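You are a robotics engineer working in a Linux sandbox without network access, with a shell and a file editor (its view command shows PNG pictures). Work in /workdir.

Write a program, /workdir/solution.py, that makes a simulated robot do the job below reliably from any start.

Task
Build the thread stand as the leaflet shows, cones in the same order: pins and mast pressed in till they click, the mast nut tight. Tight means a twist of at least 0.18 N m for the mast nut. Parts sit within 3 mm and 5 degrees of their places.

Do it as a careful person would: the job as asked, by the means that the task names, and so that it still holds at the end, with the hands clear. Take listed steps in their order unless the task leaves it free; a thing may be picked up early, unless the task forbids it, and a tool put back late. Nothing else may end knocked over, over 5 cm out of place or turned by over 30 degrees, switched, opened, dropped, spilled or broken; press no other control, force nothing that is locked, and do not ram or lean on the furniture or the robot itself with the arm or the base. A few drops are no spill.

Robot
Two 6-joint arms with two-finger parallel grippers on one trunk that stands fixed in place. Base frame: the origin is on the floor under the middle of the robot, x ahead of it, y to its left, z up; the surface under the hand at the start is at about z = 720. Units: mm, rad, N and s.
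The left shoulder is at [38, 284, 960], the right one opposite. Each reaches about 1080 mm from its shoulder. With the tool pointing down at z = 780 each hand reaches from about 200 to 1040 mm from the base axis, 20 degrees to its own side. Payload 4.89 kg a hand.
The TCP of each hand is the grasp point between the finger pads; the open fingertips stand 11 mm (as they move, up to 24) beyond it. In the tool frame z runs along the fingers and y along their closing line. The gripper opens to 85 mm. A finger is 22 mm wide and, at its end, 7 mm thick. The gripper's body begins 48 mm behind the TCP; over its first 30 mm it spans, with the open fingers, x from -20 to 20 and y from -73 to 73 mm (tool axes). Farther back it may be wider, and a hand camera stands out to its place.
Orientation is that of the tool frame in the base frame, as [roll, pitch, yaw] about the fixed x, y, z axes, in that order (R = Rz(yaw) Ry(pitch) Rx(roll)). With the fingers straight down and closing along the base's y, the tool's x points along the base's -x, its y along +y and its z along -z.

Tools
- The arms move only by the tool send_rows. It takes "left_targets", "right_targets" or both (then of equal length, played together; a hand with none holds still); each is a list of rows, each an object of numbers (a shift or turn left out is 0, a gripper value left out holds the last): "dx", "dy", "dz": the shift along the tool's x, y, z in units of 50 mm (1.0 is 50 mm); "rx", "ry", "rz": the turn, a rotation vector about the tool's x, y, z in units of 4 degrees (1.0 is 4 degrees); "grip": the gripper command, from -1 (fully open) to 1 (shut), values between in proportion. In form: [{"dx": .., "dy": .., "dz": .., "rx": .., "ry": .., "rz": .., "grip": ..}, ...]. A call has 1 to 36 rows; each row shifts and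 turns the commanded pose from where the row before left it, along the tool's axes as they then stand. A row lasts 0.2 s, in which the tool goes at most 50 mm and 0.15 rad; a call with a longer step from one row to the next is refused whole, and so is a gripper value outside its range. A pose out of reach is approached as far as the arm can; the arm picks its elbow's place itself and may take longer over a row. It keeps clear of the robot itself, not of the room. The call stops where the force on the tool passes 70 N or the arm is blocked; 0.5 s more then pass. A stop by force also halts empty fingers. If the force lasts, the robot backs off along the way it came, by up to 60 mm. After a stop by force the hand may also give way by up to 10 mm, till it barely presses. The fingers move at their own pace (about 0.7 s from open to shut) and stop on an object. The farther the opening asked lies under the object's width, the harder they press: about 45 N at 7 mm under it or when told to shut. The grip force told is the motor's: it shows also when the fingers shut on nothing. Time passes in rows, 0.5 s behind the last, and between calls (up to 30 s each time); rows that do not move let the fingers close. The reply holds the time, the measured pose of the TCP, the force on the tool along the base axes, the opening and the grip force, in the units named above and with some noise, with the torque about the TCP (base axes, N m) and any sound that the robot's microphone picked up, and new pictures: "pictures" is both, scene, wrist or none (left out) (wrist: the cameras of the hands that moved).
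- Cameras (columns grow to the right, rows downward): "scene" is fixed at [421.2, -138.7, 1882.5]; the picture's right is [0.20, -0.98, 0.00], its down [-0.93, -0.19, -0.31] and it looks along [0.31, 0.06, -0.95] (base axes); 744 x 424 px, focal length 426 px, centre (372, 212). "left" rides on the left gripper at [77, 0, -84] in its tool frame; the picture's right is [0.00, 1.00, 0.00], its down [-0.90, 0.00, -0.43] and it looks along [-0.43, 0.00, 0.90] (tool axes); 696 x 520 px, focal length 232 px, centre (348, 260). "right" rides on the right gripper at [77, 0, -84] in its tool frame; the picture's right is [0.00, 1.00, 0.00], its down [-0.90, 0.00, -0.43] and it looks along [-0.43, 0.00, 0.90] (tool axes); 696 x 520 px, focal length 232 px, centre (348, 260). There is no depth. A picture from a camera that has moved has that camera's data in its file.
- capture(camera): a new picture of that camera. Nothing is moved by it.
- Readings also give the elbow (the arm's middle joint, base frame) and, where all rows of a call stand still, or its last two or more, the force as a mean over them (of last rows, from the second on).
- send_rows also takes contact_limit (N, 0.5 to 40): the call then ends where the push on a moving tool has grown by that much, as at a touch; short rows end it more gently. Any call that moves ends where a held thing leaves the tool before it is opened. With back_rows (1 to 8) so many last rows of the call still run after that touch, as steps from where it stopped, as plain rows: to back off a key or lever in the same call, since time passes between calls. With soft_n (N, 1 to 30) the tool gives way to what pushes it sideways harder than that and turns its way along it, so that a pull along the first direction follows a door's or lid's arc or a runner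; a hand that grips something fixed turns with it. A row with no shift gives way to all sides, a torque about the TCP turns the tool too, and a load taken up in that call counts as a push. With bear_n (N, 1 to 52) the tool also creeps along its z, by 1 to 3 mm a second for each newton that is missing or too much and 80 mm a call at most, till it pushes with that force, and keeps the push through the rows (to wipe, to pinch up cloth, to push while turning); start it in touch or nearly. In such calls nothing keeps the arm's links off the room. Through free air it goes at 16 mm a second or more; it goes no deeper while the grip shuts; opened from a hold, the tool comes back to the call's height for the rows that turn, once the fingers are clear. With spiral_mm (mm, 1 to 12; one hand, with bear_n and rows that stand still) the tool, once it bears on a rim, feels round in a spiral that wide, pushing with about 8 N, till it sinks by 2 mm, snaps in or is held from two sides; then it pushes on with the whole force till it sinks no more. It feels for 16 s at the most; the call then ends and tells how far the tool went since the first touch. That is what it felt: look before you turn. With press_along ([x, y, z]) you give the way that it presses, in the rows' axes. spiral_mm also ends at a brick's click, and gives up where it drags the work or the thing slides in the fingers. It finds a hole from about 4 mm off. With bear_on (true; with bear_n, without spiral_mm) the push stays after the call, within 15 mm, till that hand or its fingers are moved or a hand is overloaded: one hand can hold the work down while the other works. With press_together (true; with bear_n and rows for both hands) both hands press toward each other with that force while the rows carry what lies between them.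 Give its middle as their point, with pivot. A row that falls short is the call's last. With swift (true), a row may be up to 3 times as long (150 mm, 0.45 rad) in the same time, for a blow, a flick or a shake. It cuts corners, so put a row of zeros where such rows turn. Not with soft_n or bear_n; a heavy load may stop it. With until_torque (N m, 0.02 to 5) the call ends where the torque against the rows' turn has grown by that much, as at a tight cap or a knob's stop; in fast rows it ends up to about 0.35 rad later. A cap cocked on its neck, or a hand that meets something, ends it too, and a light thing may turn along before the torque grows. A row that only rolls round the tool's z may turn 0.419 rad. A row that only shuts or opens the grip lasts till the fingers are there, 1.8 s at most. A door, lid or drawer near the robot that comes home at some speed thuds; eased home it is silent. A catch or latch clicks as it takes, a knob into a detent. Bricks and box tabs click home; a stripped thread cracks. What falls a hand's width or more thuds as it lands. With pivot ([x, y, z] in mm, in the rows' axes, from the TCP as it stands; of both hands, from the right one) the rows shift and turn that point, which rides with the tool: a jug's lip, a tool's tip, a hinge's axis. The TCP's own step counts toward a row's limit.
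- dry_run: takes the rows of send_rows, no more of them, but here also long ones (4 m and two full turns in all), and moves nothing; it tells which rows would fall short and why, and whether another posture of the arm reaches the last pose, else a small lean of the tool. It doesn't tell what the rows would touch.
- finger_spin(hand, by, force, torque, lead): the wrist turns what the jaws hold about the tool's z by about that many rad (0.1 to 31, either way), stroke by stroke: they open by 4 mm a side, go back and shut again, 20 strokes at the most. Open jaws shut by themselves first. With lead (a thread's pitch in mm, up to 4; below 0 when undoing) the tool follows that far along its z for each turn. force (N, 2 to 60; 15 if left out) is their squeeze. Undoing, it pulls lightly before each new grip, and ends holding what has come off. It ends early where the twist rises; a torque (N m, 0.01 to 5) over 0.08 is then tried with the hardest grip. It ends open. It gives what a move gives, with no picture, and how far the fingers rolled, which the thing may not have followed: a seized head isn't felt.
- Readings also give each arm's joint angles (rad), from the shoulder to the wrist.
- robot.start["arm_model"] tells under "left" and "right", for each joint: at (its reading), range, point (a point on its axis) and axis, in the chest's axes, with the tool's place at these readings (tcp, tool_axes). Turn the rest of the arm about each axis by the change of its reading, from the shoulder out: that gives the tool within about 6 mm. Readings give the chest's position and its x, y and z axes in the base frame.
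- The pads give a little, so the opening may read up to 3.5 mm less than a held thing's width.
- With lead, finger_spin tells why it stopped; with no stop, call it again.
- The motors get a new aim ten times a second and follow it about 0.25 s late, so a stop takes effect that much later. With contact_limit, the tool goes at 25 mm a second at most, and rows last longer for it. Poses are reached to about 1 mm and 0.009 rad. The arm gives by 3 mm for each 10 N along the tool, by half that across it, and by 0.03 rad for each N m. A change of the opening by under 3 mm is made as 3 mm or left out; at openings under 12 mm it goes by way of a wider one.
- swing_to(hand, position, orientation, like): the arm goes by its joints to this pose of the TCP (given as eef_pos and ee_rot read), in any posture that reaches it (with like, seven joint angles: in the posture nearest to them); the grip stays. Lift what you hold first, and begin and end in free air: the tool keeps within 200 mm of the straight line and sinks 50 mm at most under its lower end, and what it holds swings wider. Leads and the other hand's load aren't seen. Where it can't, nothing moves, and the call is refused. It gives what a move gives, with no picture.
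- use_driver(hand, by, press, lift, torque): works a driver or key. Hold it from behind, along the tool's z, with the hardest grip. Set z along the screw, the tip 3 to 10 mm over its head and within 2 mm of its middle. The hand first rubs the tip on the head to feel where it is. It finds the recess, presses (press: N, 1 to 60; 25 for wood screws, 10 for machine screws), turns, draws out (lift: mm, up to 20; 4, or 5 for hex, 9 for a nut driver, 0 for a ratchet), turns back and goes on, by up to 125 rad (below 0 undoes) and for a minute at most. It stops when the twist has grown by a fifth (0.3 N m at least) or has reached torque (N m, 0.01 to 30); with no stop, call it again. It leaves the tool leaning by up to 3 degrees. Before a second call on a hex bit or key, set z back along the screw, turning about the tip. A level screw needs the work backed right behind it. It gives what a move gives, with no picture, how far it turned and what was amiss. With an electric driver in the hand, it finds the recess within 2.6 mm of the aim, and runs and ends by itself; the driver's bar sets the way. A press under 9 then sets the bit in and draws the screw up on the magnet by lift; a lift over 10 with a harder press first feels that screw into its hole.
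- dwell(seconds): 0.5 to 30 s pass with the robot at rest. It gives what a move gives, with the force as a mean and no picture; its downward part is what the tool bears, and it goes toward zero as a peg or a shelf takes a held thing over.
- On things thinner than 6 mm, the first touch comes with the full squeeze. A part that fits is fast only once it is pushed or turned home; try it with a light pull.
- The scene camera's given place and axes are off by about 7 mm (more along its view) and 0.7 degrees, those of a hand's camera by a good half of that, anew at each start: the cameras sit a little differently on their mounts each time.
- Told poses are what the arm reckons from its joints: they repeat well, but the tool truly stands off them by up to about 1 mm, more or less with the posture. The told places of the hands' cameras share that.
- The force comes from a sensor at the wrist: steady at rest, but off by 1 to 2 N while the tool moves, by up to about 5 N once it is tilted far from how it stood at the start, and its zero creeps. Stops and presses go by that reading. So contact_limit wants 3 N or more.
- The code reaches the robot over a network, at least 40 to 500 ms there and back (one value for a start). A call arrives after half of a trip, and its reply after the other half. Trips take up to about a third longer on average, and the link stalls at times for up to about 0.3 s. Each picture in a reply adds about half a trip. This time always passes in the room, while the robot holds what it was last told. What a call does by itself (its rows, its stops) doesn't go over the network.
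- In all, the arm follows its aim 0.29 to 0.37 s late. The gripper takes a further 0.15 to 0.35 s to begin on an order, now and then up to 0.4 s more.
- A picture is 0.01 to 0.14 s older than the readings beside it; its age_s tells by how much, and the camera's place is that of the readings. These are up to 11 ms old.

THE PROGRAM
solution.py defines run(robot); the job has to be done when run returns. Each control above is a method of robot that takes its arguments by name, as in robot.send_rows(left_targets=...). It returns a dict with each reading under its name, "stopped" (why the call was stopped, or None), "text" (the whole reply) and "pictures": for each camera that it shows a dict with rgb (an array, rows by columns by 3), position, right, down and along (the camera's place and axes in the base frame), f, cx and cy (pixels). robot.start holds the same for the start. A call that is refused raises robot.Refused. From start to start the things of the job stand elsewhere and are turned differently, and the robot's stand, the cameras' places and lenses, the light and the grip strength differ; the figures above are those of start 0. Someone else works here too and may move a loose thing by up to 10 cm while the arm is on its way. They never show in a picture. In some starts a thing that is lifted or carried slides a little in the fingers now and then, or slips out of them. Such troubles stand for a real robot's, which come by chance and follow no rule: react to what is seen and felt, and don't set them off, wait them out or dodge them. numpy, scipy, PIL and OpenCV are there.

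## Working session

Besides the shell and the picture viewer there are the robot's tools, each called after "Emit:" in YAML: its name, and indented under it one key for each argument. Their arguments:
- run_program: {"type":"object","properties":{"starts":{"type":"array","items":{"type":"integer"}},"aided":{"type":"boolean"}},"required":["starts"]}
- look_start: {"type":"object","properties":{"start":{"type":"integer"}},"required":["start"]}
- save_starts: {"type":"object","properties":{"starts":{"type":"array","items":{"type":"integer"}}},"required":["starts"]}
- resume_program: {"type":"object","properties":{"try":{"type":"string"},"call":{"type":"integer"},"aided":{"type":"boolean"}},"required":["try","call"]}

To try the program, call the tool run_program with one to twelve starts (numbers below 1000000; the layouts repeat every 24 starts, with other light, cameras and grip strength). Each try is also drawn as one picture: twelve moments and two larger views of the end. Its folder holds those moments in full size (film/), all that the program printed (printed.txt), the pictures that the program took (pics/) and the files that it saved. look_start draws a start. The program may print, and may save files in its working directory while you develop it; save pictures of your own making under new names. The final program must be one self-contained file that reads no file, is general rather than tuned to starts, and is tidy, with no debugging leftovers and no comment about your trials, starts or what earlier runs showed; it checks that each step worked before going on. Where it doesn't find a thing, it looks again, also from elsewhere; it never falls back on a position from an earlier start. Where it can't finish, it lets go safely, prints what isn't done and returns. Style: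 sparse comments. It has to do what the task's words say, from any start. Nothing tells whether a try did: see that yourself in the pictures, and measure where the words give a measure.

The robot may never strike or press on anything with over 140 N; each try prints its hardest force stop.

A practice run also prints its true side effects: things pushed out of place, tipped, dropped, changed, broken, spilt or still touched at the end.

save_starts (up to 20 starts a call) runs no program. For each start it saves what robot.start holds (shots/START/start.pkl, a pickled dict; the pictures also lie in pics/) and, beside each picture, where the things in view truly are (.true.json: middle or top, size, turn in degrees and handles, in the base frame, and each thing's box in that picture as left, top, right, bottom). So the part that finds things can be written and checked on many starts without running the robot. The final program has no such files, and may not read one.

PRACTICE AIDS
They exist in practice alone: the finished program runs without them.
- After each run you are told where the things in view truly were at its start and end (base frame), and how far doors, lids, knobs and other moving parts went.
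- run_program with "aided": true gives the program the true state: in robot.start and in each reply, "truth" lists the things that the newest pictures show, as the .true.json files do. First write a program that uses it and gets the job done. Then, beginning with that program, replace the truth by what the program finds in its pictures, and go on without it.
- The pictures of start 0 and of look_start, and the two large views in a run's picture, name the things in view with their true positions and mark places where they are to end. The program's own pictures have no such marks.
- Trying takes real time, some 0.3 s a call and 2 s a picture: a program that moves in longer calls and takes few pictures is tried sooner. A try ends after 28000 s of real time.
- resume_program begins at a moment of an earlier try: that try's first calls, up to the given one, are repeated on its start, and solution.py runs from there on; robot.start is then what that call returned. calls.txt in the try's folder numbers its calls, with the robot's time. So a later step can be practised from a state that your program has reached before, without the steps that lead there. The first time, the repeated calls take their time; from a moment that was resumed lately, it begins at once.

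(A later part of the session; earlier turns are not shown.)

```bash
cd /workdir; wc -l src/*.py; ls
```

```text
  196 src/a_motion.py
  226 src/b_shapes.py
  278 src/c_vision.py
  218 src/d_find.py
  391 src/e_plan.py
  656 src/f_job.py
 1965 total
__pycache__
build.py
cal.pkl
cases
core.py
data.py
dev.py
e1.log
e2.log
fix_c.npy
fix_l.npy
h.py
insp.pkl
lib0.py
lib1.py
m1.py
m2.py
m3.py
m4.py
m5.py
m6.py
m7.py
mont.py
old1
old2
old3
old4
pics
pins.pkl
rect.py
resume.json
rp.py
rp1.log
rp2.log
runs
shots
show.py
solution.py
src
start0
t1.py
t10.py
t11.py
t12.py
t13.py
t14.py
t15.py
t16.py
t17.py
t18.py
t19.py
t2.py
t20.py
t21.py
t22.py
t23.py
t24.py
t25.py
t26.py
t27.py
t28.py
t29.py
t3.py
t30.py
t31.py
t32.py
t33.py
t34.py
t35.py
t36.py
t37.py
t38.py
t39.py
t4.py
t40.py
t5.py
t6.py
t7.py
t8.log
t8.py
t9.py
tmp
v
vis0.py
worlds.pkl
x_inject.py
x_resume.py
x_smoke.py
```

```bash
cd /workdir; cat src/a_motion.py src/b_shapes.py
```

```text
"""Builds the thread stand: pins, pads, holders, cones, mast, guide, nut."""
import copy
import itertools
from dataclasses import dataclass, field
from functools import cached_property

import cv2
import numpy as np
from scipy.ndimage import gaussian_filter1d, map_coordinates
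from scipy.optimize import least_squares
from scipy.sparse import coo_matrix
from scipy.sparse.csgraph import dijkstra
from scipy.spatial.transform import Rotation

UP = np.array([0.0, 0.0, 1.0])
norm = np.linalg.norm


class Trouble(Exception):
    """A step did not work out; the message says what was seen or felt."""


def unit(v):
    return v / np.maximum(norm(v, axis=-1, keepdims=True), 1e-9)


def wrap(angle, period=2 * np.pi):
    return (angle + period / 2) % period - period / 2


def spin(yaw):
    c, s = np.cos(yaw), np.sin(yaw)
    return np.array([[c, -s, 0], [s, c, 0], [0, 0, 1.0]])


def pitched(angle):
    c, s = np.cos(angle), np.sin(angle)
    return np.array([[c, 0, s], [0, 1.0, 0], [-s, 0, c]])


def step_up(value, low, high):
    return np.clip((value - low) / (high - low), 0, 1)


def apart(a, b):
    """The distance seen from above."""
    return norm(a[..., :2] - b[..., :2], axis=-1)


def heading(yaw):
    return np.stack([np.cos(yaw), np.sin(yaw), 0 * yaw], -1)


# ---------------------------------------------------------------- arms
# A pose is [x, y, z, yaw, tilt]. The jaws always close along a level line;
# tilt swings the fingers about that line, towards the heading yaw.

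SHOULDER, OFFSET, UPPER, FORE, WRIST, HAND = (60, 420, 960), 134, 425, 392, 100, 242
MAX_STRETCH, MAX_ROLL = 814, np.radians(171)
CAMERA = np.array([77.0, 0, -84])


def tool_axes(q):
    ahead, tilt = heading(q[..., 3]), q[..., 4:5]
    x = -ahead * np.cos(tilt) - UP * np.sin(tilt)
    z = ahead * np.sin(tilt) - UP * np.cos(tilt)
    return np.stack([x, np.cross(z, x), z], -1)


def between(a, b, step=45.0, turn=0.13):
    """The poses after a, up to b."""
    d = b - a
    n = max(1, int(np.ceil(max(norm(d[:3]) / step, norm(d[3:]) / turn))))
    return a + d * np.arange(1, n + 1)[:, None] / n


def moved(q, shift):
    return q + np.r_[shift, 0, 0]


def withdrawn(q, distance):
    back = -tool_axes(q)[..., 2]
    return q + distance * np.concatenate([back, 0 * back[..., :2]], -1)


class Arm:
    def __init__(self, robot, side):
        self.robot, self.side = robot, side
        self.sign = 1 if side == "left" else -1
        self.shoulder = np.array(SHOULDER) * [1.0, self.sign, 1]
        self.camera_fix, self.table = np.zeros(6), None  # as calibrated; the table's level as this arm sees it
        self.table_colour = np.full(3, 140.0)
        self.held, self.hold = None, None  # the load in the tool's frame, and how it is held
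        self.shut_width, self.clicked = 0.0, False
        self.read(robot.start)
        self.sync()
        self.idle_force = self.force

    def read(self, reply):
        self.reply = reply
        get = lambda name: np.array(reply[f"{self.side}_{name}"], float)
        self.p, self.R = get("eef_pos"), Rotation.from_euler("xyz", get("ee_rot")).as_matrix()
        self.force, self.torque = get("ft_force"), get("wrist_torque")
        self.width, self.squeeze = float(get("grip_width")), float(get("gripper_force"))
        self.clicked |= "snap" in str(reply.get("heard"))
        pan, *_, roll = -self.sign * get("joint angles")
        yaw = np.arctan2(-self.R[0, 1], self.R[1, 1])
        tilt = np.arctan2(-self.R[2, 0], -self.R[2, 2])
        self.q = np.r_[self.p, pan - roll + wrap(yaw - pan + roll), tilt]
        return reply

    def sync(self):
        self.aim, self.aim_axes = self.q.copy(), self.R

    def links(self, q):
        """Joint places for poses q, with how far the arm is stretched and the wrist rolled."""
        axes = tool_axes(q)
        x, z = axes[..., 0], axes[..., 2]
        wrist = q[..., :3] - HAND * z
        d = wrist - self.shoulder
        radius = np.maximum(norm(d[..., :2], axis=-1), OFFSET)
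        pan = np.arctan2(d[..., 1], d[..., 0]) + self.sign * np.arcsin(OFFSET / radius)
        out, left = heading(pan), heading(pan + np.pi / 2)
        link = unit(np.cross(z, left))
        bend = wrist - WRIST * link
        a, b = ((bend - self.shoulder) * out).sum(-1), bend[..., 2] - self.shoulder[2]
        stretch = np.hypot(a, b)
        cosine = (UPPER ** 2 + stretch ** 2 - FORE ** 2) / (2 * UPPER * stretch)
        rise = np.arctan2(b, a) + np.arccos(np.clip(cosine, -1, 1))
        elbow = self.shoulder + UPPER * (out * np.cos(rise)[..., None] + UP * np.sin(rise)[..., None])
        roll = np.arctan2((np.cross(-link, x) * z).sum(-1), (-link * x).sum(-1))
        roll = pan - q[..., 3] + wrap(roll - pan + q[..., 3])
        ok = (stretch < MAX_STRETCH) & (a > 220) & (abs(roll) < MAX_ROLL)
        ok &= abs((z * left).sum(-1)) < 0.8
        return dict(axes=axes, wrist=wrist, bend=bend, elbow=elbow, link=link,
                    outward=left * self.sign, stretch=stretch, roll=roll, ok=ok)

    def load(self):
        return self.held.carried(self.p, self.R)

    def gripping(self):
        return self.width > self.shut_width - 3 and self.squeeze > 1.2

    def bearing(self, point):
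        d = np.asarray(point)[:2] - self.shoulder[:2]
        return np.arctan2(d[1], d[0])

    def rows(self, poses):
        rows = []
        for q in poses:
            axes = tool_axes(q)
            shift = self.aim_axes.T @ (q[:3] - self.aim[:3]) / 50
            turn = Rotation.from_matrix(self.aim_axes.T @ axes).as_rotvec(degrees=True) / 4
            rows.append(dict(zip(("dx", "dy", "dz", "rx", "ry", "rz"), map(float, np.r_[shift, turn]))))
            self.aim, self.aim_axes = q.copy(), axes
        return rows

    def send(self, rows, **options):
        reply = self.read(self.robot.send_rows(**{f"{self.side}_targets": rows}, **options))
        if reply["stopped"]:
            self.sync()
        return reply["stopped"]

    def follow(self, *corners, step=45.0, **options):
        """Goes through the corners; returns why it was stopped, or None."""
        corners = [self.aim, *corners]
        poses = np.concatenate([between(a, b, step) for a, b in zip(corners, corners[1:])])
        for start in range(0, len(poses), 36):
            if self.send(self.rows(poses[start:start + 36]), **options):
                return self.reply["stopped"]

    def wait(self, seconds=0.5):
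        self.read(self.robot.dwell(seconds=seconds))

    def jaws(self, width):
        """Sends the fingers to the width and waits till they rest."""
        opening = width > self.width
        self.send([{"grip": 1 - width / 42.5}])
        for _ in range(4):
            before = self.width
            if opening and before > width - 2.5:
                break
            self.wait()
            if abs(self.width - before) < 0.5:
                break

    def settle(self, target, point=np.zeros(3), within=0.45):
        """Brings a point that rides with the tool (tool axes) over the target."""
        for _ in range(4):
            miss = (target - self.p - self.R @ point) * [1, 1, 0]
            if norm(miss) < within:
                break
            self.follow(moved(self.aim, miss if norm(miss) > 1.5 else 0.7 * miss))

    def picture(self):
        return self.robot.capture(camera=self.side)["pictures"][self.side]


# ---------------------------------------------------------------- the kit
# Sizes in mm. A part's frame has its origin under its middle, z up, y along its length.

LIGHT, DARK = (0.3, 0.3, 0.3), (-0.3, -0.3, -0.3)
RED, WARM, COLD, ANY = (0.7, -0.7, 0), (0.7, 0, -0.7), (-0.7, 0, 0.7), (0, 0, 0)
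CIRCLE = heading(np.arange(36) * np.pi / 18)
SQUARE = np.array([[1, -1, 0], [1, 1, 0], [-1, 1, 0], [-1, -1, 0.0]])


def disc(z, r, y=0):
    return CIRCLE * r + [0, y, z]


def oblong(z, half_x, half_y):
    return SQUARE * [half_x, half_y, 0] + [0, 0, z]


class Round:
    def __init__(self, z0, z1, r0, r1=None):
        self.z, self.r = (z0, z1), (r0, r1 or r0)
        self.low, self.high = disc(z0, self.r[0]), disc(z1, self.r[1])

    def beside(self, p):
        return np.hypot(p[..., 0], p[..., 1]) - self.r[1]

    def distance(self, p):
        side = np.hypot(p[..., 0], p[..., 1]) - np.interp(p[..., 2], self.z, self.r)
        end = np.maximum(self.z[0] - p[..., 2], p[..., 2] - self.z[1])
        return np.hypot(np.maximum(side, 0), np.maximum(end, 0)) + np.minimum(np.maximum(side, end), 0)


class Block:
    def __init__(self, z0, z1, half_x, half_y):
        self.middle, self.half = UP * (z0 + z1) / 2, np.array([half_x, half_y, (z1 - z0) / 2])
        self.low, self.high, self.z_top = oblong(z0, half_x, half_y), oblong(z1, half_x, half_y), z1

    def beside(self, p):
        return (abs(p) - self.half)[..., :2].max(-1)

    def distance(self, p):
        d = abs(p - self.middle) - self.half
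        return norm(np.maximum(d, 0), axis=-1) + np.minimum(d.max(-1), 0)


class Tent:
    """The leaflet with its prop; the printed face rises from the y axis."""

    def __init__(self, half_y, depth, height):
        self.half_y, self.depth, self.height = half_y, depth, height
        self.low = oblong(0, depth / 2, half_y) + [depth / 2, 0, 0]
        self.high = oblong(height, 1, half_y) + [depth, 0, 0]

    def distance(self, p):
        face = (p[..., 2] * self.depth - p[..., 0] * self.height) / np.hypot(self.depth, self.height)
        d = np.stack([face, abs(p[..., 1]) - self.half_y, p[..., 2] - self.height], -1)
        return norm(np.maximum(d, 0), axis=-1) + np.minimum(d.max(-1), 0)


@dataclass(eq=False)
class Kind:
    name: str
    pieces: list
    outline: tuple = None  # how the part's colour differs from what lies around it
    marks: list = field(default_factory=list)  # flat loops, with how inside differs from outside
    round: bool = True
    postures: tuple = ()  # in which it can come to rest, its length along x

    @property
    def height(self):
        return self.pieces[-1].high[0, 2]

    @cached_property
    def skin(self):
        """Points all over the surface."""
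        points = []
        for piece in self.pieces:
            for share in np.linspace(0, 1, 2 + int((piece.high[0, 2] - piece.low[0, 2]) / 14)):
                loop = (piece.low + share * (piece.high - piece.low))[::3 if isinstance(piece, Round) else 1]
                for a, b in zip(loop, np.roll(loop, -1, 0)):
                    points += list(np.linspace(a, b, 1 + int(norm(b - a) / 16), endpoint=False))
        for r in np.arange(7, self.pieces[0].low[0, 0] - 5, 10) if self.round else ():
            points += list(disc(0, r)[::4])
        return np.array(points)

    @cached_property
    def radius(self):
        return norm(self.skin, axis=1).max()


PLACES = (135, 55, -55, -135)
RACK_PINS, RACK_MAST, RACK_FLOOR = (95, 50, 5, -40), -90, 6
CONE_ORDER = ("brown", "blue", "yellow", "white")
STANDING, LYING, INVERTED = pitched(0), pitched(np.pi / 2), pitched(np.pi)
ACROSS = np.pi / 2

BASE = Kind("base", [Block(0, 18, 42, 175), Block(18, 44, 13, 17)], round=False, marks=[
    (oblong(18, 42, 175), LIGHT), (oblong(44, 6.7, 10.7), DARK), *[(disc(18, 6, y), DARK) for y in PLACES]])
RACK = Kind("rack", [Block(0, 40, 30, 120)], WARM, round=False, marks=[
    (disc(39, 11.2, RACK_MAST), DARK), *[(disc(39, 5.8, y), DARK) for y in RACK_PINS]])
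BOARD = Kind("pad board", [Block(0, 4, 79, 79)], round=False)
PEDESTAL = Kind("pedestal", [Round(0, 18, 12)])
CRADLE = Kind("cradle", [Block(0, 4, 19, 88)], round=False)
TRESTLE = Kind("trestle", [Block(0, 18, 19, 7)], round=False)
LEAFLET = Kind("leaflet", [Tent(210, 152, 263)], round=False, marks=[
    (np.array([[0, 210, 0], [0, -210, 0], [152, -210, 263], [152, 210, 263.0]]), LIGHT)])
FLAT = (BASE, RACK, BOARD, PEDESTAL, CRADLE, TRESTLE)

PIN = Kind("pin", [Round(0, 86, 5), Round(86, 90, 5, 3.5)], ANY, postures=(LYING,))
PAD = Kind("pad", [Round(0, 7, 28)], DARK, [(disc(7, 7), ANY)], postures=(STANDING,))
HOLDER = Kind("holder", [Round(0, 24, 21, 18.5), Round(24, 40, 12)], RED, [(disc(40, 5.5), DARK)],
              postures=(STANDING, LYING, INVERTED))
CONE = Kind("cone", [Round(0, 9, 27), Round(9, 98, 29.3, 20.8), Round(98, 115, 14.9, 14.2)], ANY,
            [(disc(116, 10.8), DARK)], postures=(STANDING, LYING))
MAST = Kind("mast", [Block(0, 210, 5, 9), Block(210, 215, 8.5, 12.5), Block(215, 224, 5, 9), Round(224, 236, 3)],
            ANY, round=False, postures=(LYING, LYING @ spin(ACROSS)))
GUIDE = Kind("guide", [Block(0, 10, 11, 148)], marks=[(disc(10, 7, y), LIGHT) for y in PLACES],
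             round=False, postures=(spin(ACROSS),))
NUT = Kind("nut", [Round(1.5, 15, 13.6)], WARM, [(disc(16, 3.1), DARK)], postures=(STANDING, LYING))
PARTS, PRESSED = (PIN, PAD, HOLDER, CONE, MAST, GUIDE, NUT), (PIN, MAST)

FINGERTIPS = Kind("fingertips", [Block(0, 8, 1, 1)], round=False)
EYELET = Kind("eyelet", [], marks=[(disc(0, 7), LIGHT)])
PIN_TOP = Kind("pin", [Round(70, 86, 5), Round(86, 90, 5, 3.5)], ANY, [(disc(90, 3.5), ANY)])
SOCKET = Kind("socket", [], marks=[(oblong(44, 6.7, 10.7), DARK), (oblong(44, 13, 17), ANY)], round=False)


@dataclass(eq=False)
class Thing:
    kind: Kind
    p: np.ndarray
    R: np.ndarray = field(default_factory=lambda: np.eye(3))
    colour: str = ""
    on: "Thing" = None  # what carries it
    mounted: bool = False

    def __str__(self):
        return f"{self.colour} {self.kind.name}".strip()

    @property
    def yaw(self):
        return np.arctan2(-self.R[0, 1], self.R[1, 1])

    @property
    def axis(self):
        return self.R[:, 2]

    @property
    def upright(self):
        return self.axis[2] > 0.98

    @property
    def middle(self):
        return self.at(0, 0, self.kind.height / 2)

    @property
    def skin(self):
        return self.to_world(self.kind.skin)

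    @property
    def lengthwise(self):
        """The yaw along which it is longest."""
        x, y = np.linalg.svd(self.skin[:, :2] - self.skin[:, :2].mean(0), full_matrices=False)[2][0]
        return np.arctan2(y, x)

    def shifted(self, shift):
        return Thing(self.kind, self.p + shift, self.R, self.colour)

    def at(self, *local):
        return self.p + self.R @ np.array(local, float)

    def to_world(self, points):
        return points @ self.R.T + self.p

    def carried(self, p, R):
        return Thing(self.kind, p + R @ self.p, R @ self.R, self.colour)

    def seen_from(self, p, R):
        return self.carried(-R.T @ p, R.T)

    def distance(self, points):
        local = (points - self.p) @ self.R
        return np.min([piece.distance(local) for piece in self.kind.pieces], 0)


def mismatch(a, b):
    """How far the farthest point of one thing is from its place in the other; half turns of bars don't count."""
    if a.kind.round:
        return max(norm(a.p - b.p), norm(a.middle - b.middle), 0.5 * a.kind.radius * norm(a.axis - b.axis))
    return norm(a.p - b.p) + 100 * (abs(wrap(a.yaw - b.yaw, np.pi)) + norm(a.axis - b.axis))


def needs_standing(part):
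    return not part.upright and part.kind not in PRESSED


def fingertip(width):
    """How far the fingertips stand beyond the TCP."""
    return np.sqrt(57 ** 2 - (width / 2 - 6) ** 2) - 32.5


def hand_hulls(width):
    gap, tip = width / 2, fingertip(width)
    finger = list(itertools.product((-11.5, 11.5), (gap, gap + 13), (tip - 40, tip)))
    linkage = [(s * x, y, z) for s in (-1, 1) for x, y, z in (
        (15, gap, tip - 38), (15, gap + 33, tip - 42), (20, 73, -90), (20, 5, -76), (20, gap - 1, tip - 48))]
    palm = list(itertools.product((-20, 20), (-30, 30), (-90, -48)))
    return [np.array(palm)] + [np.array(h) * [1, s, 1] for h in (finger, linkage) for s in (-1, 1)]


def finger_points(width, opening):
    """The outline of the fingertips, from shut on this width to open."""
    tip = fingertip(width)
    return np.array([(x, s * y, tip - h) for x in (-11, 0, 11) for h, back in ((0, 7), (6, 12), (15, 12), (24, 12))
                     for y in (width / 2 + 3, opening / 2 + back) for s in (-1, 1)])


def hand_spheres(width):
    gap, tip = width / 2, fingertip(width)
    finger = [(x, gap + y, tip - h, r) for x in (-6, 6) for y, h, r in ((4, 4.5, 5), (5.5, 14, 6.5), (5.5, 25, 6.5))]
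    side = finger + [(0, gap + 8, tip - 36, 13), (0, gap + 18, tip - 48, 16), (0, 54, -68, 20), (0, 54, -88, 20),
                     (0, 27, -68, 20)]
    rest = [(0, 0, -68, 20), (0, 0, -92, 24), (-38, 0, -98, 24), (80, 0, -100, 22), (52, 0, -112, 16),
            *[(0, 0, -h, 42) for h in (132, 165, 200, 240, 268)]]
    return np.array([(x, s * y, z, r) for s in (-1, 1) for x, y, z, r in side] + rest, float)
```

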